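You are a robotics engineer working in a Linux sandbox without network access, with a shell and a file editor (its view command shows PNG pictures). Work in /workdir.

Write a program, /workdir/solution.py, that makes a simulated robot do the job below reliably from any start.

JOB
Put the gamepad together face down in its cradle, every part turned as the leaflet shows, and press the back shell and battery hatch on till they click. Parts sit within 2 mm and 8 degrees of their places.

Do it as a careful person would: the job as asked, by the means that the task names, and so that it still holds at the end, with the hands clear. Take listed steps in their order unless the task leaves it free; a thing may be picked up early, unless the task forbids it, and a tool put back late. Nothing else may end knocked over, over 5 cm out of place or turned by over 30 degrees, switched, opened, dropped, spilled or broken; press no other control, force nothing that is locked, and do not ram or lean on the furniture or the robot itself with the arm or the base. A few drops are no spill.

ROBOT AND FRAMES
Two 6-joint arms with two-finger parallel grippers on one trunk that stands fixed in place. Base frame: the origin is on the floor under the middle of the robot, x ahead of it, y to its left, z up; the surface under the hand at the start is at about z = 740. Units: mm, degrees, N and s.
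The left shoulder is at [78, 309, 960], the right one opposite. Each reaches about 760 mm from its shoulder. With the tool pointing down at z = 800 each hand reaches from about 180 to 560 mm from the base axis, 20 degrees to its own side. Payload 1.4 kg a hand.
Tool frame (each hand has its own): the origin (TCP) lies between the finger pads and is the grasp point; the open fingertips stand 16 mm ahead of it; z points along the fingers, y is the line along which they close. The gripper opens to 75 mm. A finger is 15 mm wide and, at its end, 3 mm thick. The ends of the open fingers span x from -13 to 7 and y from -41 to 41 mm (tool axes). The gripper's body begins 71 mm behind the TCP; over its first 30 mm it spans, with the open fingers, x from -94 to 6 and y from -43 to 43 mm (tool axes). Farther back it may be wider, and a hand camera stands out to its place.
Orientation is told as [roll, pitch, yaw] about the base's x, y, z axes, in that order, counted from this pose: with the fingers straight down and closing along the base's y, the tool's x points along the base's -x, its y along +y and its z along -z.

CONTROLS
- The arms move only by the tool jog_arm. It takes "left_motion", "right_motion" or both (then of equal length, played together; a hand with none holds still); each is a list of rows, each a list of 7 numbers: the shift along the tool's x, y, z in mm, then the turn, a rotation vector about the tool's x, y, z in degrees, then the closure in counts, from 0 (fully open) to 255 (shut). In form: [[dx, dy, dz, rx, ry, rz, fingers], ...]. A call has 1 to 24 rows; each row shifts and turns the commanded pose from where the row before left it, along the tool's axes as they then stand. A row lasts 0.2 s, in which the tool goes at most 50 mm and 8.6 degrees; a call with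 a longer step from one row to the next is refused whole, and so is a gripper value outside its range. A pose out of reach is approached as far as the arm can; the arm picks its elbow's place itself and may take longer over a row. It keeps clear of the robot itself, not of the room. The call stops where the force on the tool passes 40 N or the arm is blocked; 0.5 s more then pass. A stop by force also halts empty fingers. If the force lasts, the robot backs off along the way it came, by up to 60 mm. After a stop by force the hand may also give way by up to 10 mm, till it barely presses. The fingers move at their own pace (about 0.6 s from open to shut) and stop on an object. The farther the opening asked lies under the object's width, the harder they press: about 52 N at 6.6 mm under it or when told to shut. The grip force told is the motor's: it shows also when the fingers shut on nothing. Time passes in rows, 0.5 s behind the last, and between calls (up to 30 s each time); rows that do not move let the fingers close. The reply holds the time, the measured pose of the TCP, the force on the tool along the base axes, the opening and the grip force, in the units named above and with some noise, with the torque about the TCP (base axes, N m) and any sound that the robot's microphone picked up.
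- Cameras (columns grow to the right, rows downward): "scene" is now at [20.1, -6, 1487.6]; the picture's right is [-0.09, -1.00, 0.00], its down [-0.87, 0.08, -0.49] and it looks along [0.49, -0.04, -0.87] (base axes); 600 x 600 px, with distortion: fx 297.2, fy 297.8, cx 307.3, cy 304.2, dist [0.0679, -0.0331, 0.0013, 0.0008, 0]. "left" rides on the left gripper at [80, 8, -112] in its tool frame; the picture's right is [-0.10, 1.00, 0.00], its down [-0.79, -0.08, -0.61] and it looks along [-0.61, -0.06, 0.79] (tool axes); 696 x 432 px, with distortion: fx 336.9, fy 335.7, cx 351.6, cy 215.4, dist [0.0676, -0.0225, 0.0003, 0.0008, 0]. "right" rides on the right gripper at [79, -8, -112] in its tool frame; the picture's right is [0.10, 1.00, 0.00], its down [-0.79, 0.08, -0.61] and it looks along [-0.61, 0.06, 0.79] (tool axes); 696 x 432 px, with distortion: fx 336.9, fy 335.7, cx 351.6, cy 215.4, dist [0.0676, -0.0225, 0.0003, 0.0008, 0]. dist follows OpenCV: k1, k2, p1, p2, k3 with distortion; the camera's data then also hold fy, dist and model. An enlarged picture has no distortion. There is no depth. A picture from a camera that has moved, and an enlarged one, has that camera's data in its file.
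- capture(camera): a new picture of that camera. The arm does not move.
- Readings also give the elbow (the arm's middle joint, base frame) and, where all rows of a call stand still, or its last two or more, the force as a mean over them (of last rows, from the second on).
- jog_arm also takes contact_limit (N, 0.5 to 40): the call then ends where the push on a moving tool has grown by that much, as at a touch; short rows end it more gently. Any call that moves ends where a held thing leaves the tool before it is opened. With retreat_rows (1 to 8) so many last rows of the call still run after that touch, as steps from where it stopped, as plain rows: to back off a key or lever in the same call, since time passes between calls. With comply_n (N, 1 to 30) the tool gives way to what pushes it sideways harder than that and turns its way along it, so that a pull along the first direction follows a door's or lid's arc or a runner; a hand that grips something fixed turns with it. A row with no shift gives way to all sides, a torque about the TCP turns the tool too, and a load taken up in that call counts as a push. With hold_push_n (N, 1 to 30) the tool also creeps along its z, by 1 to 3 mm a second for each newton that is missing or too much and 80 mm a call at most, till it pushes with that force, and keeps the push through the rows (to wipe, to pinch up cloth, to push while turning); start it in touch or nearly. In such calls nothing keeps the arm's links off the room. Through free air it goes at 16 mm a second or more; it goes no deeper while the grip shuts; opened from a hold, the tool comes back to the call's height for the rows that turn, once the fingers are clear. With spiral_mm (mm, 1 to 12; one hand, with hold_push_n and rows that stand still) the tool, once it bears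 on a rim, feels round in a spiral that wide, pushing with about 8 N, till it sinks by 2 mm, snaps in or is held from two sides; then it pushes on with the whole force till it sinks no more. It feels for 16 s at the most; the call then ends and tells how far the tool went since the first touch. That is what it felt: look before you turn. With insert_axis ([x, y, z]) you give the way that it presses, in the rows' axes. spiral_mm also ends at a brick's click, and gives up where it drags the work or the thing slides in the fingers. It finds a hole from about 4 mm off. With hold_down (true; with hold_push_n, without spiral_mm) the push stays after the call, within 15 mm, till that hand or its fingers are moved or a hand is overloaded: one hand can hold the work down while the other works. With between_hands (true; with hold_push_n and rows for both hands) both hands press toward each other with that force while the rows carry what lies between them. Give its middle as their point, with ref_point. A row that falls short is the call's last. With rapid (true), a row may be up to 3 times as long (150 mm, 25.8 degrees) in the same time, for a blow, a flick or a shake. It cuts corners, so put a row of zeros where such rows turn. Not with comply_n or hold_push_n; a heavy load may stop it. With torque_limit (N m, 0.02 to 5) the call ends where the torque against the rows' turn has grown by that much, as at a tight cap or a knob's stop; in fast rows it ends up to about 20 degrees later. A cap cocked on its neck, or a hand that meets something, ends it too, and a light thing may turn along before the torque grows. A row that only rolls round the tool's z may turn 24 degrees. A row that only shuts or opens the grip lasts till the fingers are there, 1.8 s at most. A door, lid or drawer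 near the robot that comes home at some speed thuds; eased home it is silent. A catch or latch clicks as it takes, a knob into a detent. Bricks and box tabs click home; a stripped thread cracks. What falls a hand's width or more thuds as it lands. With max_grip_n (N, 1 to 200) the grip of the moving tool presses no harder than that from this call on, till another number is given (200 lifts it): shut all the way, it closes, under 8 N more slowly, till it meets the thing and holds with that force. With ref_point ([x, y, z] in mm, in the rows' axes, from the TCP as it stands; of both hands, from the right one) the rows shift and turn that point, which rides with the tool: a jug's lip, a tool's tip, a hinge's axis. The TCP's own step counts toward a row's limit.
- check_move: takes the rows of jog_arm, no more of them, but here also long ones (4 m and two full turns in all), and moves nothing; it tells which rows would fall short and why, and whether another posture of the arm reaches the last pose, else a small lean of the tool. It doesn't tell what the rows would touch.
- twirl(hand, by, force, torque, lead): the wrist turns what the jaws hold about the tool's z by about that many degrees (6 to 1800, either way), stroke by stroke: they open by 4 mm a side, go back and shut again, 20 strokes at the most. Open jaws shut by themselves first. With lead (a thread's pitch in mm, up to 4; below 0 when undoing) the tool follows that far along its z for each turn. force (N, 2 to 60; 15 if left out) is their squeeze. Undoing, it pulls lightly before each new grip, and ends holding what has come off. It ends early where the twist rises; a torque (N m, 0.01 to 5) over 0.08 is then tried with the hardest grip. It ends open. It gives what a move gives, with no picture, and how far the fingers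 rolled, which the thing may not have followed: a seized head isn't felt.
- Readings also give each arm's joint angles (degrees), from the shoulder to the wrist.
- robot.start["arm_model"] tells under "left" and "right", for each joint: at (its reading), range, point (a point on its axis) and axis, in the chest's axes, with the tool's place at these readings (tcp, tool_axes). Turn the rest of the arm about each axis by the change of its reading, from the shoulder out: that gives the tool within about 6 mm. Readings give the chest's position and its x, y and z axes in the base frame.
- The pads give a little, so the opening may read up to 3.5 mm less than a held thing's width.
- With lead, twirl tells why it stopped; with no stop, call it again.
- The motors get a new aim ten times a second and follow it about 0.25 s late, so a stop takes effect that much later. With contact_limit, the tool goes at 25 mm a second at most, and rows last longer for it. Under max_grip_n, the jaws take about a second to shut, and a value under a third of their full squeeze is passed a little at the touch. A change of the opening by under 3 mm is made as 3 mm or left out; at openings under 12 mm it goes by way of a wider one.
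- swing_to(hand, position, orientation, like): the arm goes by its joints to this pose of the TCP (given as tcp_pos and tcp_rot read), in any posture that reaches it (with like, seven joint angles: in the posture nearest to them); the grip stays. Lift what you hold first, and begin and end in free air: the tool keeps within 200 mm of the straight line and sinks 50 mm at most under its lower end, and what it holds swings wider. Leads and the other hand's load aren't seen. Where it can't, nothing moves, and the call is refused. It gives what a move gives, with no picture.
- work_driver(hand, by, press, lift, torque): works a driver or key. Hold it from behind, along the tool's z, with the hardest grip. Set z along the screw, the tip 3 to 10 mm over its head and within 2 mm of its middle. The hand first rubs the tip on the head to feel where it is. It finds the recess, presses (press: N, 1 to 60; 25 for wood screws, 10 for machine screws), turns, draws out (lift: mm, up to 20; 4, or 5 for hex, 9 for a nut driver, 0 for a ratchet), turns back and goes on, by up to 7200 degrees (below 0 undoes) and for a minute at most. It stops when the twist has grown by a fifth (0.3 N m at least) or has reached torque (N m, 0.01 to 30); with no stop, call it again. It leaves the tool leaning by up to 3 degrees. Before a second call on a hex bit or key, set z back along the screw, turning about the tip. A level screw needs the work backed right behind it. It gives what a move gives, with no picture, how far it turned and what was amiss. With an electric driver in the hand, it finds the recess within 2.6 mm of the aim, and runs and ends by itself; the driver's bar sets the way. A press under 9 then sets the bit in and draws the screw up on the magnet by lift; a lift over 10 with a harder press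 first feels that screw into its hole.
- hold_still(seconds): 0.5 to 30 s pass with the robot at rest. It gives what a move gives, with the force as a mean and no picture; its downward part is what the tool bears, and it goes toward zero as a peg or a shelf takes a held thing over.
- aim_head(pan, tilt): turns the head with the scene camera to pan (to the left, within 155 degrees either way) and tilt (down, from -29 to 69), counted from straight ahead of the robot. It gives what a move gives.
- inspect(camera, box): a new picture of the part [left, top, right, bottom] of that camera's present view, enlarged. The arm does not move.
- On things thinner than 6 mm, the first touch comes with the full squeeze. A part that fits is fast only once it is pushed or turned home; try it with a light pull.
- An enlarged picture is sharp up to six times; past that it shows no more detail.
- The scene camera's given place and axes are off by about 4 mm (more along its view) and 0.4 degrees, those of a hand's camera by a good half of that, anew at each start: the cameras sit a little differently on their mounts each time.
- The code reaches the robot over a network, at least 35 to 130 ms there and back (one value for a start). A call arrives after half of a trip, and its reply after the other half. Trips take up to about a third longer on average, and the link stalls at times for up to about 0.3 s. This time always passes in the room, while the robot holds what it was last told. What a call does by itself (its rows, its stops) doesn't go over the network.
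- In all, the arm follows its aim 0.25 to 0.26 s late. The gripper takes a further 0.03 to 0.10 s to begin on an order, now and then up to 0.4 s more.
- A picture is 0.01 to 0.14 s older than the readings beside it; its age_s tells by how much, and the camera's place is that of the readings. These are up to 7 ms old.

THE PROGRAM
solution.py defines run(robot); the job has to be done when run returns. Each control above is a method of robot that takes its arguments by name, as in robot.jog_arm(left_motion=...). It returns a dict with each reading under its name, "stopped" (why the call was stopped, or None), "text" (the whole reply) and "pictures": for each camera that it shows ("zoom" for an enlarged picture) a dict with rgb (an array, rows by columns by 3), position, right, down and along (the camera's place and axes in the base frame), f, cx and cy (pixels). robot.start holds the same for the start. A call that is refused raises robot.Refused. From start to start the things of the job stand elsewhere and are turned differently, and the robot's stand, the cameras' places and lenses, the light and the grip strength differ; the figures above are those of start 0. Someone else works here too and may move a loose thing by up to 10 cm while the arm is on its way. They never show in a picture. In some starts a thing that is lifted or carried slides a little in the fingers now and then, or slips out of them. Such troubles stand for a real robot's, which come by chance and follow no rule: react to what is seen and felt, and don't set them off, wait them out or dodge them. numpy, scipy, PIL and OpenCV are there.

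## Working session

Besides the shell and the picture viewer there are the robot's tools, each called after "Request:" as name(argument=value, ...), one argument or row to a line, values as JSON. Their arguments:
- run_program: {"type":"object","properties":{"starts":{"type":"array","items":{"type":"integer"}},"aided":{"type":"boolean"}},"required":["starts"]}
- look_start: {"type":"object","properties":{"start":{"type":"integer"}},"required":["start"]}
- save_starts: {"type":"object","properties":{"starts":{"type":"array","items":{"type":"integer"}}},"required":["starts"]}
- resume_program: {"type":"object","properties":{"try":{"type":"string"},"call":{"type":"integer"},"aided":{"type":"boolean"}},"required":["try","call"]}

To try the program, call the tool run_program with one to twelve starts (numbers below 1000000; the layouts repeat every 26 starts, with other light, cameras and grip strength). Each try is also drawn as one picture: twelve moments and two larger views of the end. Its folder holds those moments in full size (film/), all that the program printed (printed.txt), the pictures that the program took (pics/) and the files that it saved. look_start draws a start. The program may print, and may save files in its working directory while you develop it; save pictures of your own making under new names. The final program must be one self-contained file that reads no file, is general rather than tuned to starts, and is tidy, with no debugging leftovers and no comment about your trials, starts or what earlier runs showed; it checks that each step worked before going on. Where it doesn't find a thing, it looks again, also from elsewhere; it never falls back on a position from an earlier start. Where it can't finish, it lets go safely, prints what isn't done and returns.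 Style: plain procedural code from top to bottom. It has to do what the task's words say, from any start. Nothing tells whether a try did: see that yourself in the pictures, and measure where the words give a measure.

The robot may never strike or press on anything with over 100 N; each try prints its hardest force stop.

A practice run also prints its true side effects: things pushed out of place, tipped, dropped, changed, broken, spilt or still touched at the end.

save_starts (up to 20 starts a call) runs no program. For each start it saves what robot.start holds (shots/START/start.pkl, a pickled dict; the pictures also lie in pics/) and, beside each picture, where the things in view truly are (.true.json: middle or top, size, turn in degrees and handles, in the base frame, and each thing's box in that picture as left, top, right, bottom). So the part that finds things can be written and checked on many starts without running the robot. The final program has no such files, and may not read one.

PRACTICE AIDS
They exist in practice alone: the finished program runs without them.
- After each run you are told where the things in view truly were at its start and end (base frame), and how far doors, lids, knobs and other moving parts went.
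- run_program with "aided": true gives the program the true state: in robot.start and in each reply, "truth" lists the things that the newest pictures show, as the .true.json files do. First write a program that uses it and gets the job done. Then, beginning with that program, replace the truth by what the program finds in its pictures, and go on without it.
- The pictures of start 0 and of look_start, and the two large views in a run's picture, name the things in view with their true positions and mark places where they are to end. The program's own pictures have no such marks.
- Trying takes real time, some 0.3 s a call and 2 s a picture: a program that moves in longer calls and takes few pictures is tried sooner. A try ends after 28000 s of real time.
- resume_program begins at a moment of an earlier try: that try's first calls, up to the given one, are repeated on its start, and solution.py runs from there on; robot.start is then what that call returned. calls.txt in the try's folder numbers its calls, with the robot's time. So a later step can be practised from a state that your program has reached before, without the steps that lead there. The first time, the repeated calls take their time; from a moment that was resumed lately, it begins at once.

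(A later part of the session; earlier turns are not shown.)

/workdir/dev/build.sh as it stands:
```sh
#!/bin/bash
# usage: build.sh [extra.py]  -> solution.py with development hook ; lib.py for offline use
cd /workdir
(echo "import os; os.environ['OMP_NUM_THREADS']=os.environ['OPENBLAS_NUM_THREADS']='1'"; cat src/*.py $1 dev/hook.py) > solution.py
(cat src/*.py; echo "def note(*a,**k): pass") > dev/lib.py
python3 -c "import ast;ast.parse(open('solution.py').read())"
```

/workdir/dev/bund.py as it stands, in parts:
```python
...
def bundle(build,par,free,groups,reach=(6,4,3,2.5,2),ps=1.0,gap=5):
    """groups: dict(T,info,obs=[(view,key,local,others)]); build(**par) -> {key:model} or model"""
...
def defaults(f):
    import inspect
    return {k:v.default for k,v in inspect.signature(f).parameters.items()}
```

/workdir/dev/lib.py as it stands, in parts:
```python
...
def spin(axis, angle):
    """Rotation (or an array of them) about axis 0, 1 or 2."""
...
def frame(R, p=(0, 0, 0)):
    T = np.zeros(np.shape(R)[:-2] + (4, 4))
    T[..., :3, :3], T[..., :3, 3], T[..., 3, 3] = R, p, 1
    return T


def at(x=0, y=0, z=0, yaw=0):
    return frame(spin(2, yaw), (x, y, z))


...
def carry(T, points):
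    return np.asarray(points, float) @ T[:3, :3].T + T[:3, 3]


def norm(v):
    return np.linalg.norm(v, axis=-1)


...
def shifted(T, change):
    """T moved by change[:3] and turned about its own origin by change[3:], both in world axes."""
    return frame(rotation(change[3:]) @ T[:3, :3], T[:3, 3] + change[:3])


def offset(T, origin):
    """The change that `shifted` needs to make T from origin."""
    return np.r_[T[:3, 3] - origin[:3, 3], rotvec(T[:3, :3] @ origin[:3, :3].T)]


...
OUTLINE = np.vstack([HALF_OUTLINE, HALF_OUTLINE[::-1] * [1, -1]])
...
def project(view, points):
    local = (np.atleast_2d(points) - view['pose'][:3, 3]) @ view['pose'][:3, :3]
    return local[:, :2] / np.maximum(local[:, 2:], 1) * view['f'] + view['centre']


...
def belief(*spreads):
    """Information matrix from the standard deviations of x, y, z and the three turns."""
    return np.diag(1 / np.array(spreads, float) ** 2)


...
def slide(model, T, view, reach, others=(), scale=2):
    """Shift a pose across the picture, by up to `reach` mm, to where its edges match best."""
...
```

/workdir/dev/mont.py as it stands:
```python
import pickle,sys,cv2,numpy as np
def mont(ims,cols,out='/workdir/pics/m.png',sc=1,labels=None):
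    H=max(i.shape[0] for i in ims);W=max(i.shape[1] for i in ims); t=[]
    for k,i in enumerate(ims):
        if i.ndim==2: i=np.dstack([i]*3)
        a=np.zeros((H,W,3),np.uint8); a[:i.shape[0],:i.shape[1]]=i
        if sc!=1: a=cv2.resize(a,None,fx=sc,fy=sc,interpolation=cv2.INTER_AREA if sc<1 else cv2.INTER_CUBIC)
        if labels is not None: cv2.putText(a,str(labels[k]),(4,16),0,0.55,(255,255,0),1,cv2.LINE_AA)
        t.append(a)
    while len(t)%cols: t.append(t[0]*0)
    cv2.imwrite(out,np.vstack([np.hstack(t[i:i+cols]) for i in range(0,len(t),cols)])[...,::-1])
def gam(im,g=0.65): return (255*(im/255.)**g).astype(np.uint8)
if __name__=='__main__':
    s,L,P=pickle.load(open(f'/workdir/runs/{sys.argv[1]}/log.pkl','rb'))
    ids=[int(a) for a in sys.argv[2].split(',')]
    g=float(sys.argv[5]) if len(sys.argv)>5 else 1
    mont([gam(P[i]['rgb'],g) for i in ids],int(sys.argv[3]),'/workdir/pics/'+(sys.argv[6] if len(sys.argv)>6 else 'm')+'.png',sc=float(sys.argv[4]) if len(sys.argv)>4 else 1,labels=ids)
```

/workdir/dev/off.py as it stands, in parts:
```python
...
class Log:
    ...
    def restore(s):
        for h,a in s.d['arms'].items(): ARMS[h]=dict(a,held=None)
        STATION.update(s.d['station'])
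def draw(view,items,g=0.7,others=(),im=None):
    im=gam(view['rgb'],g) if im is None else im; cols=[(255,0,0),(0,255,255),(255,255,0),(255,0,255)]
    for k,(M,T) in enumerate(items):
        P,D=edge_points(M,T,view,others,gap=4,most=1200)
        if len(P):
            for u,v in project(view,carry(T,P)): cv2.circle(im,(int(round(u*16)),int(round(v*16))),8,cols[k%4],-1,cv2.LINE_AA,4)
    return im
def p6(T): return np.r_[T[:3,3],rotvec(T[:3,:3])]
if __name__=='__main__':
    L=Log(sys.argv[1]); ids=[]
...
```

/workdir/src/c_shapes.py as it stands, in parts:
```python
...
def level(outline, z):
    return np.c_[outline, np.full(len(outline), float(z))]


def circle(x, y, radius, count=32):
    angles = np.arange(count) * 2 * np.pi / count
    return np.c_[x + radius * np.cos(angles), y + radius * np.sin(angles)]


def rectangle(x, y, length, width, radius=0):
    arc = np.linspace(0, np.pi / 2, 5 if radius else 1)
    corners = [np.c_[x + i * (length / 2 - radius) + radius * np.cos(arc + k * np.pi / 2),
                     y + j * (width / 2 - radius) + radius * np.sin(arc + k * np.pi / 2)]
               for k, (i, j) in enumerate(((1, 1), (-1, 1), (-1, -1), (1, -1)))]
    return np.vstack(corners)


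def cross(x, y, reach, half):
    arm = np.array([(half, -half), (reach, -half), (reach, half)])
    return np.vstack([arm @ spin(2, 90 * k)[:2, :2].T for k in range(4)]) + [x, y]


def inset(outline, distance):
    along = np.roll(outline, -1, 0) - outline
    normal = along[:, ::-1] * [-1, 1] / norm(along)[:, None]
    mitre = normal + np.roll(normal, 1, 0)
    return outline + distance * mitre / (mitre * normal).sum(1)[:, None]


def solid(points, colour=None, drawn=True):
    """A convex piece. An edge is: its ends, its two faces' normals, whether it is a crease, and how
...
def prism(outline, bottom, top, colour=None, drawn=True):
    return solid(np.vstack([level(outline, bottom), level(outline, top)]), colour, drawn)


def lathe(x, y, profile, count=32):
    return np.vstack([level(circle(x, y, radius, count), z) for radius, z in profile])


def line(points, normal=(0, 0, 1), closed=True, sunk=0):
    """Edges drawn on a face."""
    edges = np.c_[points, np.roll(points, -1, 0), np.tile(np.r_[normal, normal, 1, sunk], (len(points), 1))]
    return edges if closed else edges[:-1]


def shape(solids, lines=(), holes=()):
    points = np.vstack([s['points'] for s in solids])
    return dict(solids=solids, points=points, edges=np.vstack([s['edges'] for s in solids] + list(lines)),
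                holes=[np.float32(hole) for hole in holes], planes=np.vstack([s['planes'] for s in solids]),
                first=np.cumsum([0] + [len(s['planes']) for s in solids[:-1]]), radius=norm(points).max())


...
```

```bash
cd /workdir/runs/013_start1; grep -E "mount|again|calibrated" notes.txt; grep -vE "mount|again|calibrat" notes.txt | awk '{printf "%s%s,%s,%s ", $5,$2,$3,$4}'; tail -4 calls.txt | cut -c1-400
```

```text
c8 mount left #2 support=0.69 T=[-0.68 0.91 -1.23 -0.17 -0.33 -0.09]
c25 again left #3 support=0.59 off=[1.25 0.78 -0.22 -0.13 -0.11 -0.03]
c25 again left #4 support=0.61 off=[-0.49 0.04 -0.08 -0.27 0.18 -0.2]
c25 again left #5 support=0.63 off=[0.03 -0.68 1.08 -0.31 -0.3 -0.28]
c25 again left #6 support=0.65 off=[0.16 -0.03 -0.41 -0.2 0.03 0.09]
c25 again left #7 support=0.65 off=[-0.33 0.04 -0.3 -0.05 0.03 0.09]
c25 again left #8 support=0.65 off=[-0.42 -0.6 0.53 0.06 -0.12 0.03]
c25 again left #9 support=0.66 off=[0.21 0.1 -0.59 0.04 -0 -0.24]
c25 again left #10 support=0.65 off=[-0.45 -0.06 0.28 0.08 -0.01 -0.31]
c25 again left #11 support=0.66 off=[-0.07 0.26 0.14 -0.07 -0.02 0.09]
c25 calibrated left correction=[0.22 -0.29 1.28 -1.24 0.09 2.99 0.14 0.05 0.01 0.02 0.09 -0.01 0 0.02 -0 0.11 -0.02 0 -3.25 -0.63 3 -0.18 -0.5 0.81 0.09 0.01 0.15] rms=[1.25 0.84 0.96 0.58 0.83 1.3]
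c148 mount right #70 support=0.80 T=[-2.12 2.14 -1.85 -0.22 -0.18 -0.06]
c165 again right #71 support=0.62 off=[1.14 -0.8 -0.98 0.05 -0.11 -0]
c165 again right #72 support=0.65 off=[-0.58 0.71 0.32 0.08 0.15 0.29]
c165 again right #73 support=0.64 off=[0.35 -0.19 -0.29 -0.02 0.1 0.08]
c165 again right #74 support=0.64 off=[-0.01 -0.01 0.47 -0.11 -0.23 -0.11]
c165 again right #75 support=0.65 off=[0.86 -0.6 -0.15 0.09 0.03 -0.27]
c165 again right #76 support=0.65 off=[-0.26 -0.13 -0.53 0.05 0.07 -0.1]
c165 again right #77 support=0.70 off=[-0.19 0.24 -0.02 0.01 -0.01 0.34]
c165 again right #78 support=0.68 off=[-0.35 0.23 -0.51 0.15 0.16 0.1]
c165 again right #79 support=0.64 off=[-0.2 0.69 0.24 0 -0.06 -0.02]
c165 calibrated right correction=[-0.68 -0.34 1.06 2.47 -1.69 2.51 0.12 0.09 0.05 0.05 0.06 0.14 0 0.01 0 -0 -0.07 0 11.29 -1.5 -0.39 1.5 -1.53 1.69 0.08 -0.02 -0.03] rms=[1.3 1.19 0.89 0.79 0.77 1.67]
#12green,0,35 #13green,75,25 #14green,0,-25 #15green,-75,25 #16small,0,35 #17small,75,25 #18small,140,10 #19small,0,-25 #20small,-75,25 #21small,-140,10 #22sh1,0,35 #23sh1,75,25 #24sh1,140,10 #25sh1,0,-25 #26sh1,-75,25 #27sh1,-140,10 #28pink,0,35 #29pink,75,25 #30pink,140,10 #31pink,0,-25 #32pink,-75,25 #33pink,-140,10 #34menu,0,35 #35menu,75,25 #36menu,140,10 #37menu,0,-25 #38menu,-75,25 #39menu,-140,10 #40sh2,0,35 #41sh2,75,25 #42sh2,140,10 #43sh2,0,-25 #44sh2,-75,25 #45sh2,-140,10 #46holder,0,35 #47holder,75,25 #48holder,140,10 #49holder,0,-25 #50holder,-75,25 #51holder,-140,10 #52tray,0,35 #53tray,75,25 #54tray,140,10 #55tray,0,-25 #56tray,-75,25 #57tray,-140,10 #58home,0,35 #59home,75,25 #60home,140,10 #61home,0,-25 #62home,-75,25 #63home,-140,10 #64dpad,0,35 #65dpad,75,25 #66dpad,140,10 #67dpad,0,-25 #68dpad,-75,25 #69dpad,-140,10 #80pcb,0,35 #81pcb,75,25 #82pcb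,140,10 #83pcb,0,-25 #84pcb,-75,25 #85pcb,-140,10 #86back,0,35 #87back,75,25 #88back,140,10 #89back,0,-25 #90back,-75,25 #91back,-140,10 #92cell,0,35 #93cell,75,25 #94cell,140,10 #95cell,0,-25 #96cell,-75,25 #97cell,-140,10 #98cell2,0,35 #99cell2,75,25 #100cell2,140,10 #101cell2,0,-25 #102cell2,-75,25 #103cell2,-140,10 211 368.4 s inspect
212 370.6 s jog_arm
213 370.7 s inspect
214 375.2 s jog_arm
```

```bash
cd /workdir/dev; python3 off.py 013_start1 22-27,40-45 3 0.66 raw; cp ../pics/m.png ../pics/a1.png;  python3 off.py 013_start1 34-39,58,59,61,64,65,68 3 0.66 raw; cp ../pics/m.png ../pics/a2.png; ls ../runs/013_start1 ../runs/013_start1/film
```

```text
../runs/013_start1:
calls.txt
film
film.png
log.pkl
notes.txt
pics
printed.txt
solution.py

../runs/013_start1/film:
00_0s.png
01_19s.png
02_44s.png
03_64s.png
04_86s.png
05_115s.png
06_142s.png
07_186s.png
08_219s.png
09_260s.png
10_326s.png
11_375s.png
```

View /workdir/pics/a1.png

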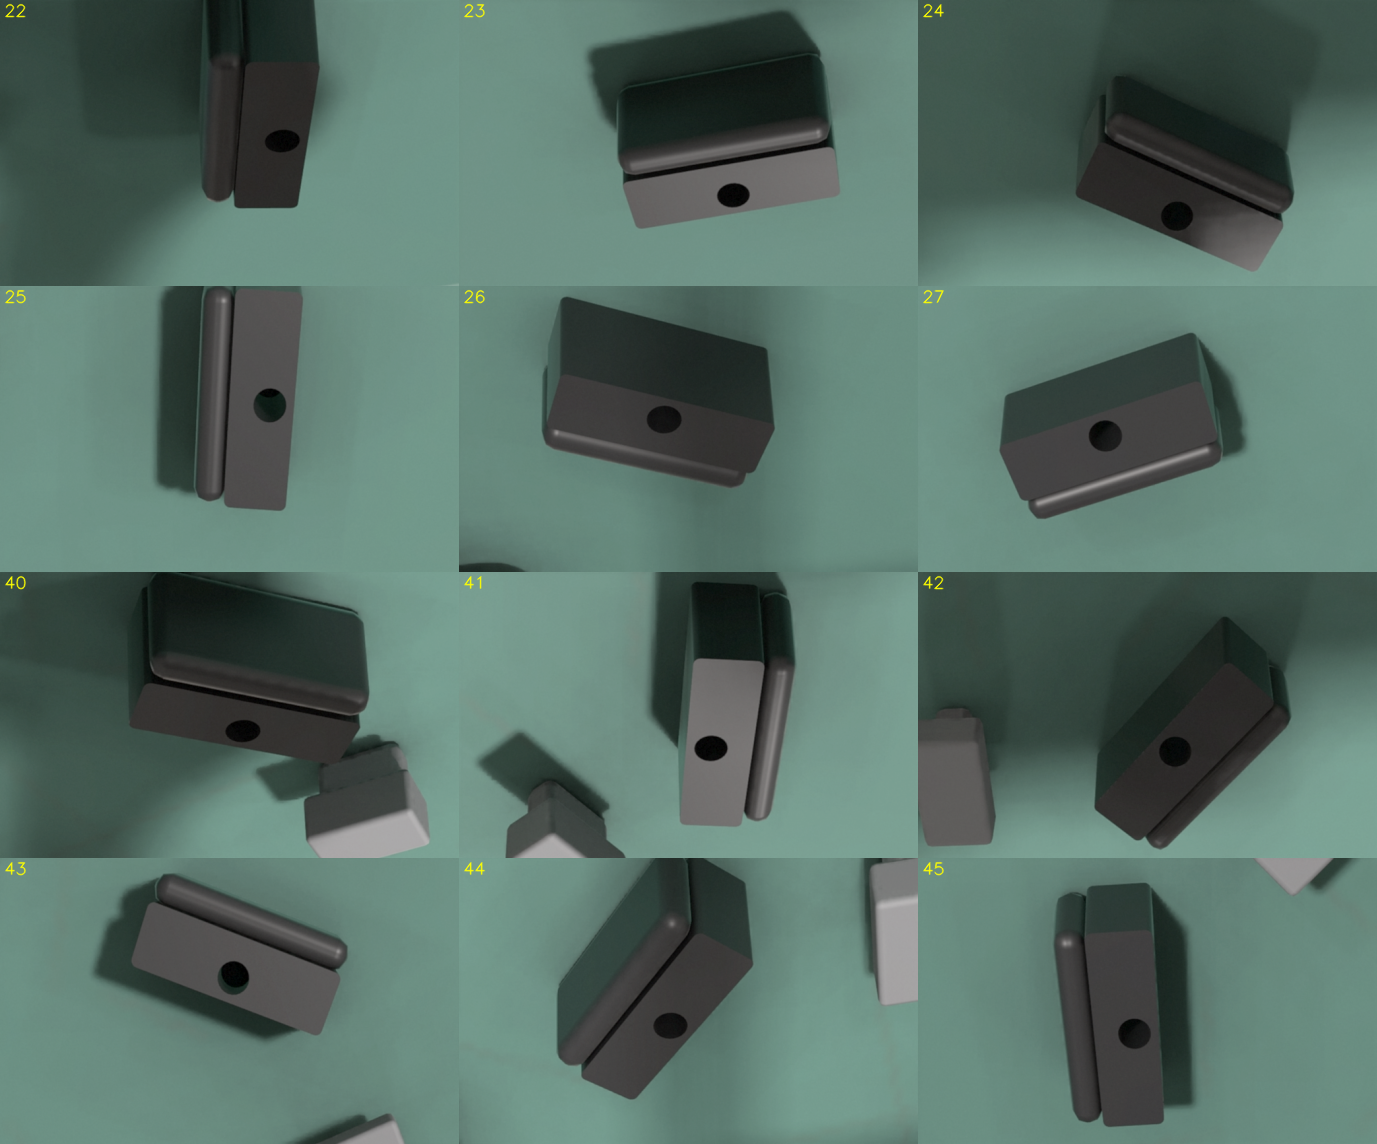

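View /workdir/pics/a2.png

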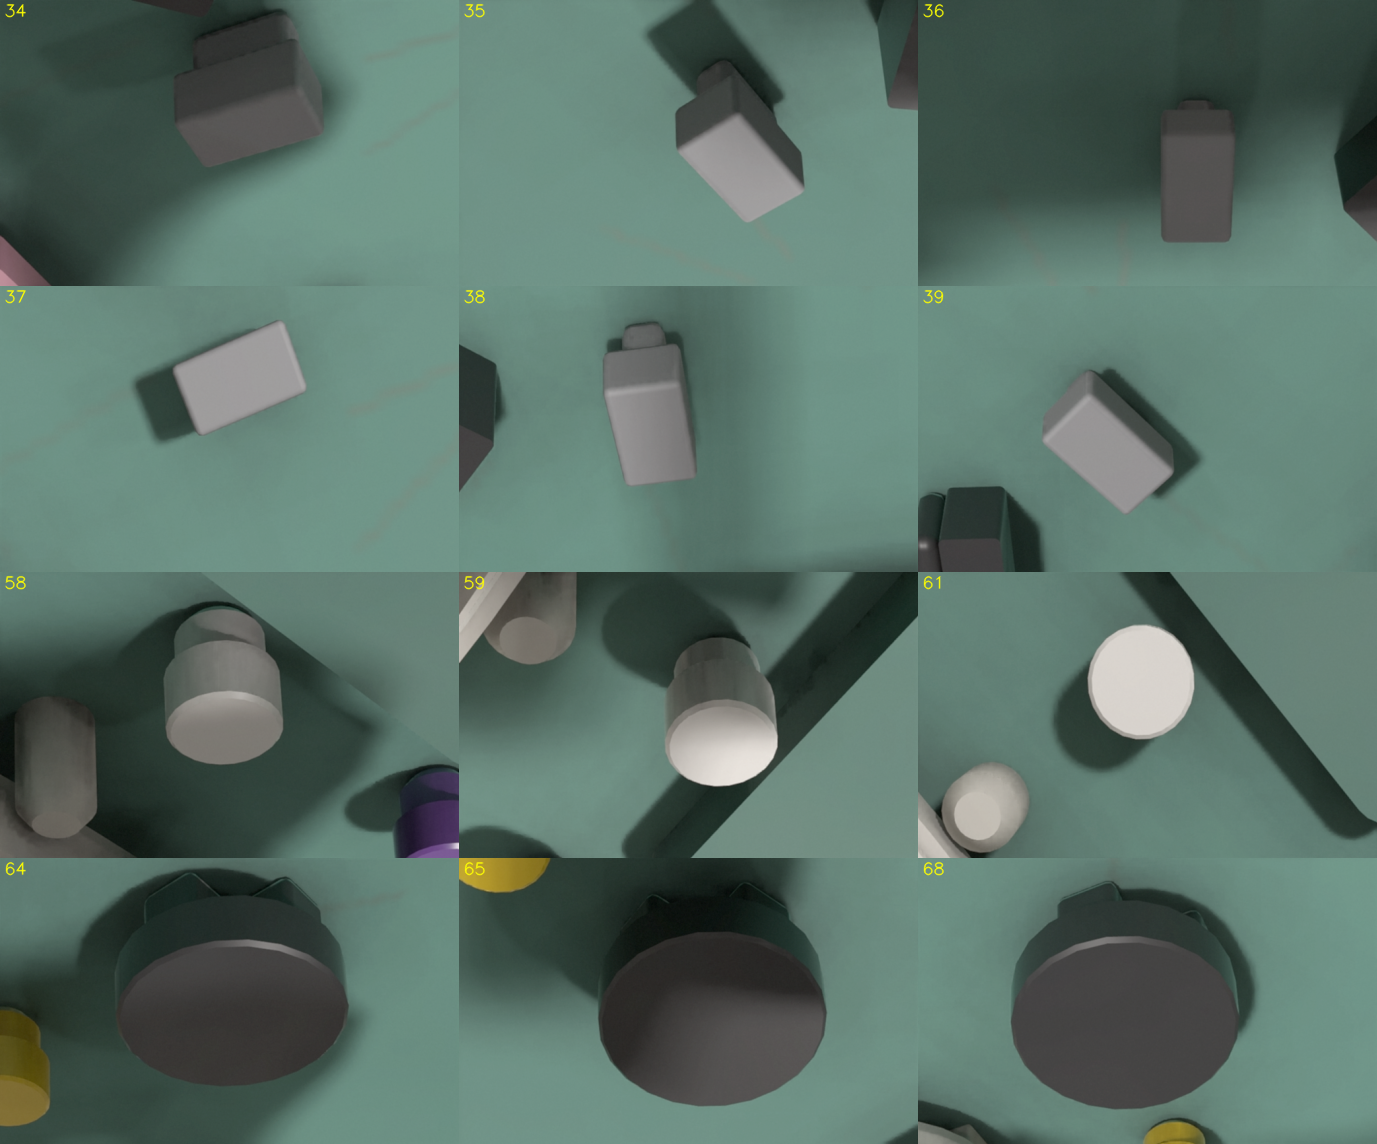

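```bash
cd /workdir/dev; python3 off.py 013_start1 80,81,83,86,87,88,89,90,91,92,95,99 3 0.66 raw; cp ../pics/m.png ../pics/a1.png;  python3 off.py 013_start1 12,13,16,19,28,31,46,47,49,52,53,55 3 0.55 raw; cp ../pics/m.png ../pics/a2.png
```

```text
(no output)
```

View /workdir/pics/a1.png

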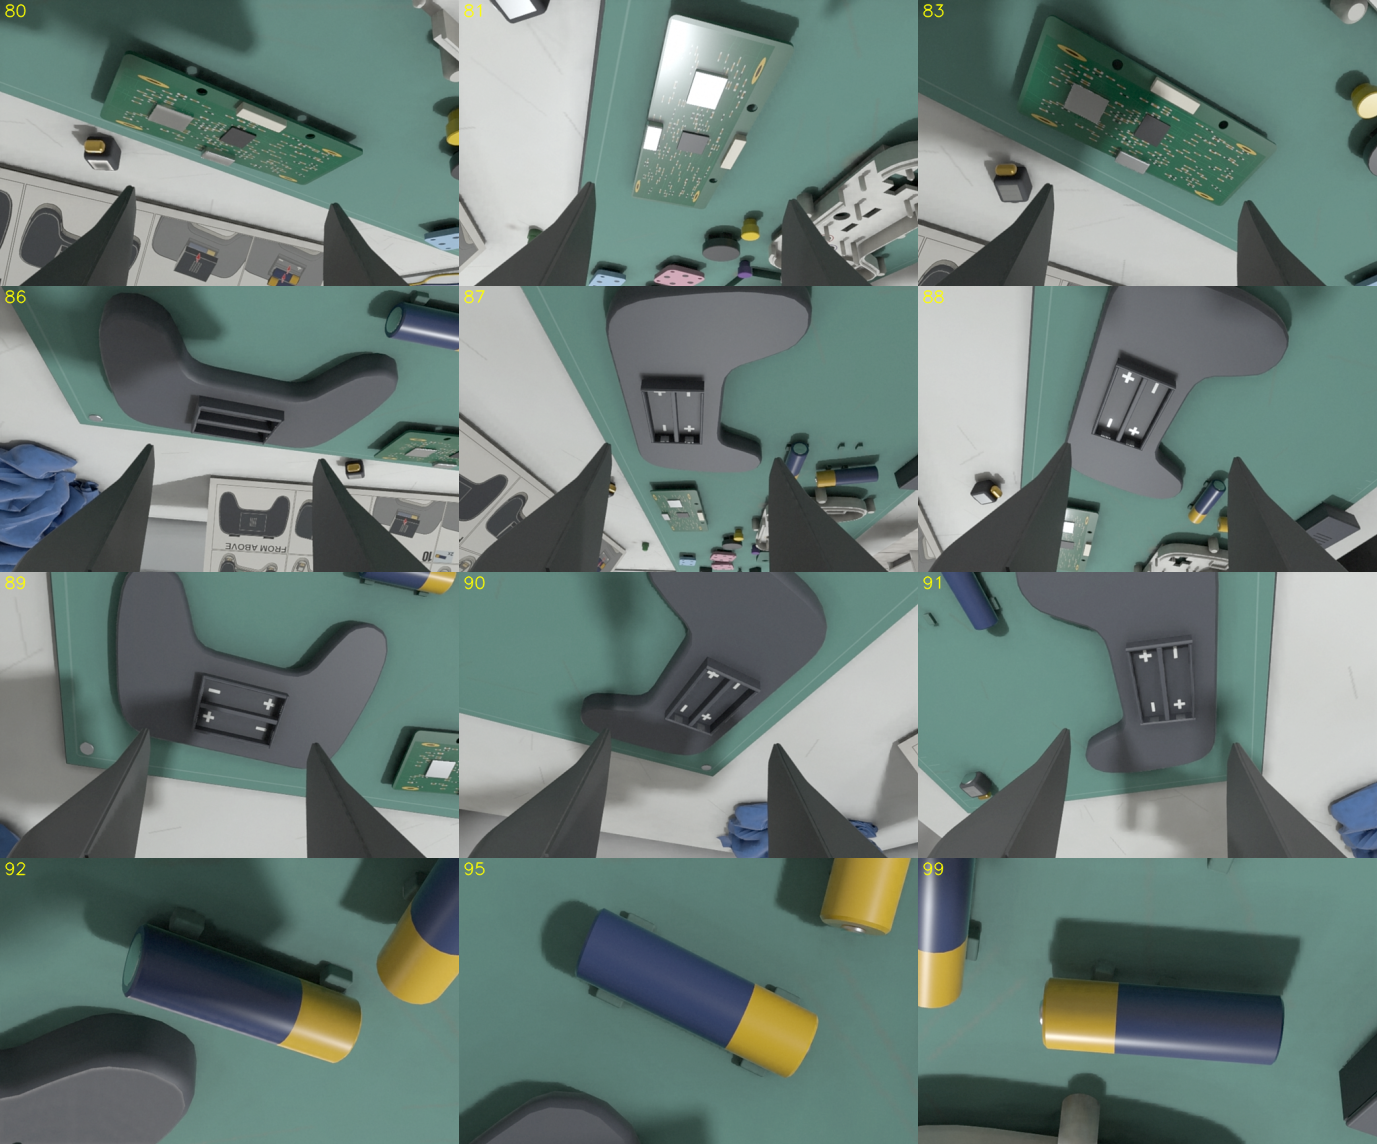

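View /workdir/pics/a2.png

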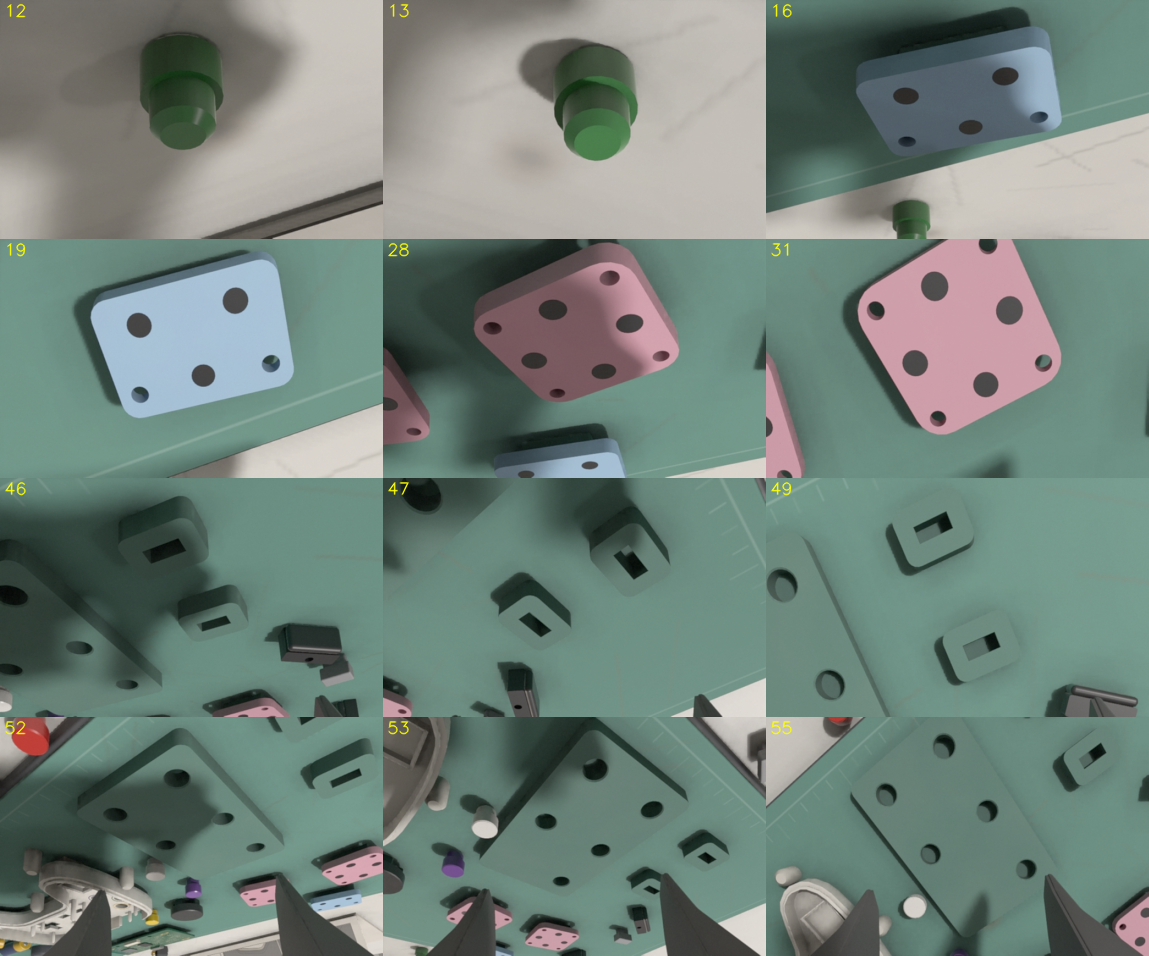

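```bash
cd /workdir/dev; cat >> off.py <<'E'
def ortho(view,T,z,xr,yr,s=5,g=0.6,grid=10):
    """x up, y left"""
    xs=np.arange(xr[1],xr[0],-1/s); ys=np.arange(yr[1],yr[0],-1/s); Y,X=np.meshgrid(ys,xs)
    uv=project(view,carry(T,np.c_[X.ravel(),Y.ravel(),np.full(X.size,z)])).reshape(*X.shape,2).astype(np.float32)
    im=gam(cv2.remap(view['rgb'],uv,None,cv2.INTER_CUBIC),g)
    for x in range(int(np.ceil(xr[0]/grid))*grid,xr[1],grid):
        for y in range(int(np.ceil(yr[0]/grid))*grid,yr[1],grid):
            cv2.drawMarker(im,(int((yr[1]-y)*s),int((xr[1]-x)*s)),(255,0,0) if x and y else (0,255,255),cv2.MARKER_CROSS,5)
    return im
E
python3 - <<'E'
s=open('off.py').read(); a=s.index("if __name__"); b=s.index("def ortho"); open('off.py','w').write(s[:a]+s[b:]+s[a:b])
E
cat > t15.py <<'E'
from off import *
L=Log('013_start1'); L.restore()
a=ortho(L[83],at(500,-65,757,4),1.6,(-35,35),(-70,70))
b=ortho(L[89],at(470,-263,750,-5),26,(-35,35),(-70,70))
c=ortho(L[88],at(470,-263,750,-5),26,(-35,35),(-70,70))
d=ortho(L[91],at(470,-263,750,-5),26,(-35,35),(-70,70))
mont([a,b,c,d],2)
E
python3 t15.py
```

```text
(no output)
```

View /workdir/pics/m.png

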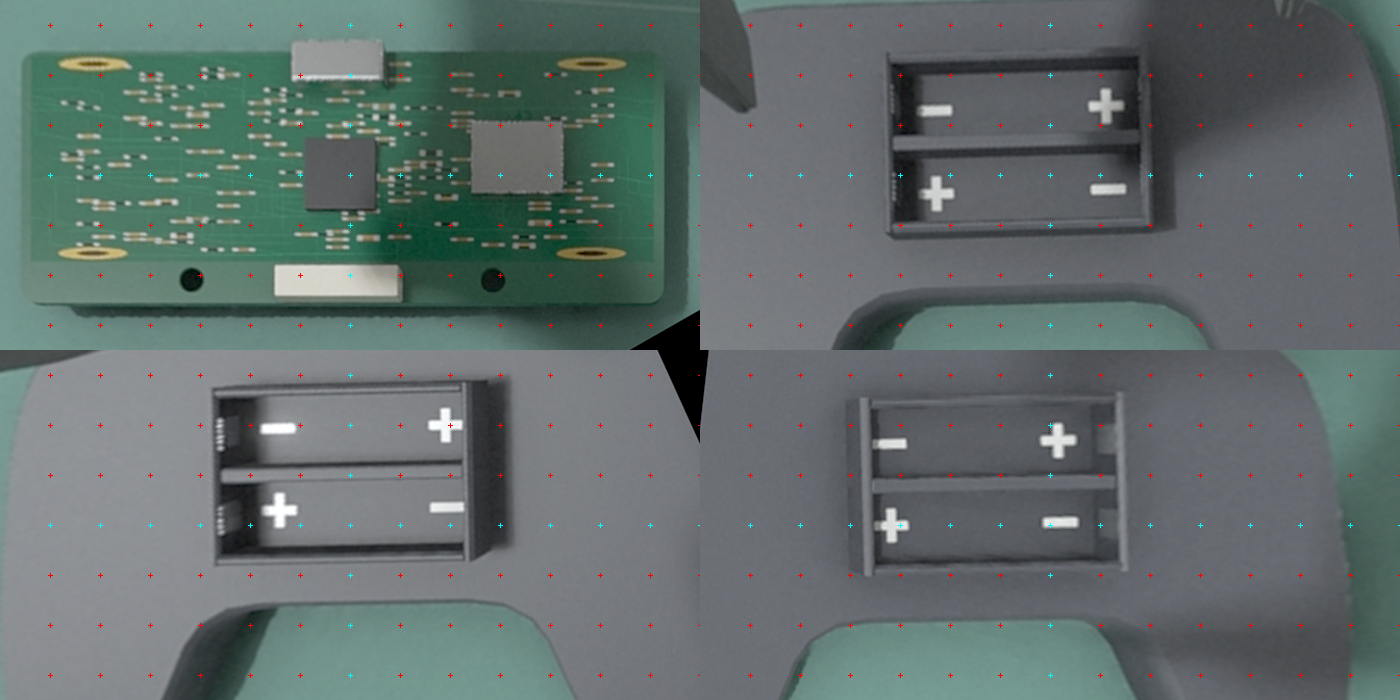

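```bash
cd /workdir; python3 - <<'E'
s=open('src/c_shapes.py').read()
s=s.replace('''def line(points''','''def block(centre, size, radius=0):
    """The corners of a box, with its edges rounded by radius."""
    steps = np.radians([0, 30, 60, 90] if radius > 1 else [0, 45, 90] if radius else [0])
    arc = [(np.cos(a) * np.cos(b), np.sin(a) * np.cos(b), np.sin(b)) for a in steps for b in steps]
    signs = np.array(list(itertools.product((1, -1), repeat=3)))
    return ((np.array(size) / 2 - radius + radius * np.array(arc)) * signs[:, None]).reshape(-1, 3) + centre


def loft(rings):
    """The edges of a body that is given by its outlines from the bottom to the top."""
    rings = np.array(rings)
    ahead = np.roll(rings, -1, 1)
    normals = np.cross(ahead[:-1] - rings[:-1], rings[1:] - rings[:-1])
    up = np.tile([0., 0, 1], (1, rings.shape[1], 1))
    normals = np.vstack([-up, normals / norm(normals)[..., None], up])
    level_edges = np.dstack([rings, ahead, normals[:-1], normals[1:]])
    rising_edges = np.dstack([rings[:-1], rings[1:], normals[1:-1], np.roll(normals[1:-1], 1, 1)])
    edges = np.vstack([level_edges, rising_edges]).reshape(-1, 12)
    return np.c_[edges, (edges[:, 6:9] * edges[:, 9:]).sum(1) < 0.6, np.zeros(len(edges))]


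def line(points''')
open('src/c_shapes.py','w').write(s)
E
cat > dev/parts.py <<'E'
from bund import *
def ring(x,y,r,z,n=16,up=1): return line(level(circle(x,y,r,n),z),(0,0,up))
def button(rf=6.5,rc=5,ct=0.5,cc=1.6,ch=1.6,zb=-7,zm=0,zt=7,cm=0.05):
    return shape([solid(lathe(0,0,[(rc-cc,zb),(rc,zb+ch),(rc,zm+1)])),solid(lathe(0,0,[(rf,zm),(rf,zt-ct),(rf-ct,zt)]))])
def menu(fx=9,fy=15,cx=4.6,cy=11.6,rf=0.6,rc=1.3,zb=-6.6,zm=-0.3,zt=6.7):
    return shape([solid(block((0,0,(zb+3)/2),(cx,cy,3-zb),rc)),solid(block((0,0,(zm+zt)/2),(fx,fy,zt-zm),rf))])
def dpad(r=15.2,ct=0.6,reach=12.7,half=4.1,rc=0.9,zb=-7,zm=0,zt=7):
    return shape([solid(block((0,0,(zb+3)/2),(a,b,3-zb),rc)) for a,b in ((2*reach,2*half),(2*half,2*reach))]+[solid(lathe(0,0,[(r,zm),(r,zt-ct),(r-ct,zt)]))])
def shoulder(x0=-5.8,x1=1.9,w=26,h=13,hx=-2.6,hr=2,cx=3.9,ct=3.6,cw=25.4,chh=12.6,cr=1.5,cz=0,r=0.5):
    return shape([prism(rectangle((x0+x1)/2,0,x1-x0,w,r),-h/2,h/2),solid(block((cx,0,cz),(ct,cw,chh),cr))],[ring(hx,0,hr,h/2),ring(hx,0,hr,-h/2,up=-1)])
def large(w=40,r=6,h=5,hp=15,hr=2,dp=13,dr=3):
    return shape([prism(rectangle(0,0,w,w,r),-h/2,h/2)],[ring(i*hp,j*hp,hr,h/2) for i in (1,-1) for j in (1,-1)]+[ring(x*dp,y*dp,dr,h/2) for x,y in ((1,0),(-1,0),(0,1),(0,-1))])
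def small(l=29,w=42,r=5,h=5,hx=8.5,hy=16,hr=2,d1=7.5,d2=-7.5,dy=11,dr=2.7):
    return shape([prism(rectangle(0,0,l,w,r),-h/2,h/2)],[ring(hx,j*hy,hr,h/2) for j in (1,-1)]+[ring(x,y,dr,h/2) for x,y in ((d1,0),(d2,dy),(d2,-dy))])
def pcb(l=50,w=128,r=4,t=1.6,hx=-21,hy=30,hr=2.4,cx=-21,cl=6,cw=25,ch=3,ux=22,ul=7,uw=18,uh=3,kx=0,ky=0,kw=14,kh=1.5,sx=3.5,sy=-35,sl=14,sw=18,sh=2):
    return shape([prism(rectangle(0,0,l,w,r),-t,0),prism(rectangle(cx,0,cl,cw),-.1,ch),prism(rectangle(ux,0,ul,uw),-.1,uh),prism(rectangle(kx,ky,kw,kw),-.1,kh),prism(rectangle(sx,sy,sl,sw),-.1,sh)],[ring(hx,j*hy,hr,0) for j in (1,-1)])
def cell(r=7,l=24,c=0.6,yb=11,nr=2.3,nl=0.8):
    R=spin(0,-90)
    body=lathe(0,0,[(r-c,-l),(r,c-l),(r,l-c),(r-c,l)])@R.T; nub=lathe(0,0,[(nr,l-1),(nr,l+nl)],12)@R.T
    m=solid(body); band=lathe(0,0,[(r,yb)])@R.T; e=line(band); n=(e[:,:3]+e[:,3:6])*[1,0,1]; e[:,6:9]=e[:,9:12]=n/norm(n)[:,None]
    return shape([m,solid(nub)],[e])
def back(h=13,c=2.5,cz=2.5,g=0,bx=6,bl=35.5,bw=53,bh=21,t=1.5,te=1.5,dv=2.5,dz=21,fz=13.5,my=17.5,mx=8.2,mr=3.6,mh=1):
    O=inset(OUTLINE,g); top=inset(OUTLINE,g+c); rings=[level(O,0),level(O,h-cz),level(top,h)]
    sol=[]
    for m in (O[:,0]>-35.5,(O[:,1]>37)&(O[:,0]<5),(O[:,1]<-37)&(O[:,0]<5)):
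        sol.append(solid(np.vstack([r[m] for r in rings]),drawn=False))
    a,b=rectangle(bx,0,bl,bw),rectangle(bx,0,bl-2*t,bw-2*te)
    sol+=[prism(np.vstack([a[[i,i-1]],b[[i,i-1]]]),h-1,bh,drawn=False) for i in range(4)]+[prism(rectangle(bx,0,dv,bw-1),h-1,dz)]
    lines=[loft(rings),loft([level(a,h-1),level(a,bh)]),line(level(b,bh))]
    for s in (1,-1): lines+=[line(level(cross(bx+s*mx,-s*my,mr,mh),fz)),line(level(rectangle(bx+s*mx,s*my,2*mh,2*mr),fz))]
    return shape(sol,lines)
def refine(L,build,ids,T,free=None,info=None,par=None,rounds=2,show=True,slide_mm=4,ps=1.0,sv=0.8,reach=(8,5,3,2.5,2)):
    par=dict(defaults(build),**(par or {})); free=list(par) if free is None else free; V=[L[i] for i in ids]
    M=build(**par); Ts=[slide(M,T,v,slide_mm)[0] for v in V]
    for k in range(rounds):
        G=[dict(T=frame(T[:3,:3],t[:3,3]),T0=T,info=belief(sv,sv,sv,.3,.3,.5 if k else 3),obs=[(v,0,np.eye(4),())]) for v,t in zip(V,Ts)]
        par=bundle(build,par,free,G,reach=reach if k==0 else (4,3,2.5,2),ps=ps); Ts=[g['T'] for g in G]
        offs=np.array([offset(t,T) for t in Ts]); T=shifted(T,offs.mean(0))
    print('  pose',p6(T),'scatter',offs.std(0))
    M=build(**par); return par,[draw(v,[(M,t)],0.5) for v,t in zip(V,Ts)]
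but=lambda f,*no:[k for k in defaults(f) if k not in no]
if __name__=='__main__':
    L=Log('013_start1'); L.restore(); ims=[]
    def go(*a,pick=(0,1),**k):
        p,im=refine(L,*a,**k); ims.extend(im[i] for i in pick)
    go(button,range(58,64),at(354,84,757),but(button,'zt','cm','cc','ch'),pick=(0,))
    go(button,range(12,16),at(586,118,747)@frame(spin(0,180)),but(button,'zt','cm','ct'),pick=(0,),slide_mm=8)
    go(menu,range(34,40),at(414,251,756.7,-81+90),but(menu,'zt'),pick=(0,))
    go(dpad,range(64,70),at(437,49,757,88),but(dpad,'zt'),pick=(0,))
    go(shoulder,range(22,28),at(484,248,756.5,164+90),but(shoulder,'x0'),pick=(1,))
    go(shoulder,range(40,46),at(383,243,756.5,55+90),but(shoulder,'x0'),pick=(1,))
    go(large,range(28,34),at(450,195,759.5,8),pick=(0,))
    go(small,range(16,22),at(515,165,759.5,-8),pick=(0,))
    go(pcb,range(80,86),at(500,-65,758.6,4),pick=(3,))
    go(cell,range(92,98),at(390,-181,757.3,-5),pick=(0,))
    go(back,range(86,92),at(465,-272,750,-6),pick=(2,3),slide_mm=12)
    mont(ims,3,sc=0.66)
E
dev/build.sh dev/t14.py; cd dev; time python3 parts.py
```

```text
rf=6.67(0.02) rc=5.26(0.02) ct=0.71(0.15) zb=-7.18(0.15) zm=-0.26(0.15) | support [0.8  0.68 0.09 0.07 0.8  0.75]
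rf=6.66(0.02) rc=5.25(0.02) ct=0.61(0.15) zb=-7.06(0.15) zm=-0.14(0.14) | support [0.81 0.68 0.1  0.06 0.79 0.76]
  pose [350.39  85.12 756.63   0.05   0.03   0.1 ] scatter [0.77 0.68 0.46 0.03 0.05 0.03]
rf=6.58(0.02) rc=5.26(0.02) cc=1.74(0.17) ch=2.07(0.17) zb=-7.61(0.17) zm=-0.42(0.04) | support [0.55 0.71 0.73 0.71]
rf=6.58(0.02) rc=5.26(0.02) cc=1.78(0.17) ch=2.12(0.17) zb=-7.74(0.17) zm=-0.52(0.04) | support [0.62 0.72 0.73 0.71]
  pose [583.48 120.15 744.85 179.97   0.42   0.14] scatter [0.44 1.1  0.85 0.18 0.07 0.02]
fx=9.06(0.07) fy=15.07(0.12) cx=4.92(0.14) cy=12.45(0.18) rf=0.83(0.16) rc=0.86(0.20) zb=-6.52(0.16) zm=-0.60(0.22) | support [0.2  0.27 0.21 0.19 0.23 0.36]
fx=9.03(0.07) fy=15.02(0.11) cx=4.82(0.15) cy=12.39(0.18) rf=0.77(0.15) rc=0.87(0.22) zb=-6.73(0.15) zm=-0.61(0.19) | support [0.2  0.28 0.2  0.21 0.23 0.36]
  pose [412.84 252.22 756.35   0.    -0.05   8.32] scatter [3.04 0.87 1.   0.02 0.06 0.13]
r=15.54(0.03) ct=0.82(0.16) reach=12.82(0.06) half=4.37(0.05) rc=1.27(0.14) zb=-7.50(0.17) zm=-0.27(0.17) | support [0.64 0.63 0.58 0.66 0.71 0.71]
r=15.50(0.03) ct=0.62(0.16) reach=12.79(0.05) half=4.37(0.05) rc=1.29(0.14) zb=-7.29(0.17) zm=-0.07(0.17) | support [0.64 0.63 0.58 0.66 0.71 0.72]
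  pose [433.78  50.83 756.8    0.03  -0.    88.35] scatter [0.64 0.43 0.43 0.16 0.05 0.13]
x1=2.20(0.02) w=26.07(0.07) h=13.17(0.07) hx=-2.79(0.03) hr=2.05(0.02) cx=4.07(0.02) ct=3.70(0.02) cw=25.12(0.11) chh=13.25(0.19) cr=2.03(0.14) cz=0.34(0.04) r=0.80(0.07) | support [0.36 0.51 0.45 0.61 0.77 0.44]
x1=2.22(0.02) w=26.06(0.07) h=13.12(0.07) hx=-2.79(0.03) hr=2.05(0.02) cx=4.10(0.02) ct=3.72(0.02) cw=24.95(0.11) chh=12.94(0.20) cr=1.70(0.14) cz=0.22(0.05) r=0.84(0.07) | support [0.41 0.51 0.44 0.62 0.78 0.44]
  pose [ 480.99  250.39  755.32   -0.08    0.12 -106.  ] scatter [0.68 0.71 0.6  0.26 0.11 0.28]
x1=2.58(0.04) w=25.78(0.07) h=12.86(0.08) hx=-2.15(0.07) hr=1.96(0.05) cx=4.31(0.03) ct=3.66(0.05) cw=25.34(0.10) chh=11.27(0.16) cr=0.92(0.11) cz=0.45(0.06) r=0.47(0.12) | support [0.23 0.31 0.25 0.35 0.29 0.36]
x1=2.64(0.04) w=25.75(0.07) h=12.81(0.08) hx=-2.10(0.06) hr=1.98(0.04) cx=4.32(0.03) ct=3.52(0.05) cw=25.27(0.10) chh=11.30(0.16) cr=0.79(0.10) cz=0.52(0.06) r=0.63(0.15) | support [0.23 0.31 0.25 0.36 0.29 0.35]
  pose [382.29 242.83 756.84   0.05  -0.21 144.96] scatter [1.97 1.06 0.19 0.1  0.06 0.17]
w=39.97(0.08) r=6.84(0.07) h=5.01(0.03) hp=14.95(0.04) hr=2.11(0.02) dp=12.95(0.04) dr=3.18(0.02) | support [0.25 0.31 0.27 0.23 0.83 0.43]
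w=39.92(0.08) r=6.87(0.07) h=5.01(0.03) hp=14.93(0.04) hr=2.11(0.02) dp=12.93(0.04) dr=3.18(0.02) | support [0.26 0.31 0.28 0.23 0.83 0.43]
  pose [446.93 197.43 759.04   0.32   0.36   7.66] scatter [1.16 1.72 2.03 0.07 0.22 0.17]
l=28.89(0.06) w=41.76(0.09) r=4.00(0.05) h=4.99(0.03) hx=8.43(0.03) hy=15.86(0.04) hr=2.11(0.02) d1=7.44(0.03) d2=-7.45(0.03) dy=10.90(0.03) dr=2.78(0.01) | support [0.3  0.35 0.26 0.89 0.87 0.87]
l=28.84(0.06) w=41.71(0.09) r=3.98(0.05) h=4.99(0.03) hx=8.42(0.03) hy=15.84(0.04) hr=2.10(0.02) d1=7.43(0.03) d2=-7.43(0.03) dy=10.89(0.03) dr=2.78(0.01) | support [0.29 0.36 0.26 0.89 0.87 0.88]
  pose [512.1  167.35 759.11   0.32   0.24  -8.4 ] scatter [1.54 0.73 0.54 0.11 0.07 0.11]
l=50.08(0.10) w=127.91(0.23) r=3.27(0.20) t=0.03(0.05) hx=-20.51(0.09) hy=29.93(0.10) hr=2.40(0.06) cx=-21.95(0.05) cl=5.99(0.07) cw=23.82(0.15) ch=3.69(0.07) ux=20.89(0.07) ul=6.91(0.11) uw=17.72(0.21) uh=3.15(0.11) kx=0.10(0.06) ky=0.09(0.07) kw=13.90(0.09) kh=1.54(0.09) sx=3.04(0.05) sy=-34.88(0.09) sl=13.97(0.09) sw=18.01(0.10) sh=1.88(0.07) | support [0.8  0.7  0.67 0.72 0.61 0.71]
l=49.97(0.10) w=127.62(0.23) r=3.17(0.19) t=0.02(0.06) hx=-20.46(0.09) hy=29.87(0.10) hr=2.38(0.06) cx=-21.90(0.05) cl=5.97(0.07) cw=23.70(0.16) ch=3.69(0.07) ux=20.83(0.07) ul=6.90(0.11) uw=17.70(0.20) uh=3.15(0.11) kx=0.10(0.06) ky=0.10(0.07) kw=13.88(0.09) kh=1.56(0.09) sx=3.03(0.05) sy=-34.79(0.09) sl=13.94(0.09) sw=17.97(0.10) sh=1.87(0.07) | support [0.8  0.69 0.67 0.72 0.61 0.72]
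  pose [497.61 -64.25 759.12  -0.06  -0.01   4.04] scatter [1.04 0.59 0.7  0.19 0.23 0.22]
r=7.04(0.02) l=23.34(0.10) c=0.13(0.14) yb=10.44(0.07) nr=2.45(0.10) nl=0.49(0.13) | support [0.62 0.69 0.32 0.39 0.56 0.27]
r=7.02(0.02) l=23.22(0.08) c=0.17(0.11) yb=10.43(0.06) nr=3.04(0.09) nl=0.84(0.10) | support [0.62 0.67 0.6  0.66 0.61 0.66]
  pose [ 387.34 -180.93  757.8    -0.2    -0.02   -0.03] scatter [1.02 0.72 0.81 0.23 0.02 0.26]
h=14.95(0.23) c=1.92(0.15) cz=2.93(0.51) g=1.07(0.15) bx=11.23(0.08) bl=34.31(0.13) bw=52.96(0.34) bh=22.18(0.25) t=0.02(0.08) te=2.14(0.22) dv=2.16(0.15) dz=21.97(0.30) fz=13.50(1.00) my=17.50(1.00) mx=8.20(1.00) mr=3.60(1.00) mh=1.00(1.00) | support [0.21 0.28 0.29 0.15 0.17 0.17]
h=15.38(0.27) c=1.70(0.15) cz=3.63(0.54) g=1.26(0.15) bx=11.30(0.10) bl=33.62(0.18) bw=52.77(0.37) bh=22.44(0.26) t=0.13(0.16) te=2.11(0.23) dv=1.43(0.14) dz=22.51(0.30) fz=13.50(1.00) my=17.50(1.00) mx=8.20(1.00) mr=3.60(1.00) mh=1.00(1.00) | support [0.21 0.23 0.2  0.19 0.18 0.18]
  pose [ 465.96 -270.92  750.8    -0.06    0.11   -8.09] scatter [0.96 0.54 0.55 0.06 0.07 0.29]
real	0m21.413s
user	0m21.036s
sys	0m0.288s
```

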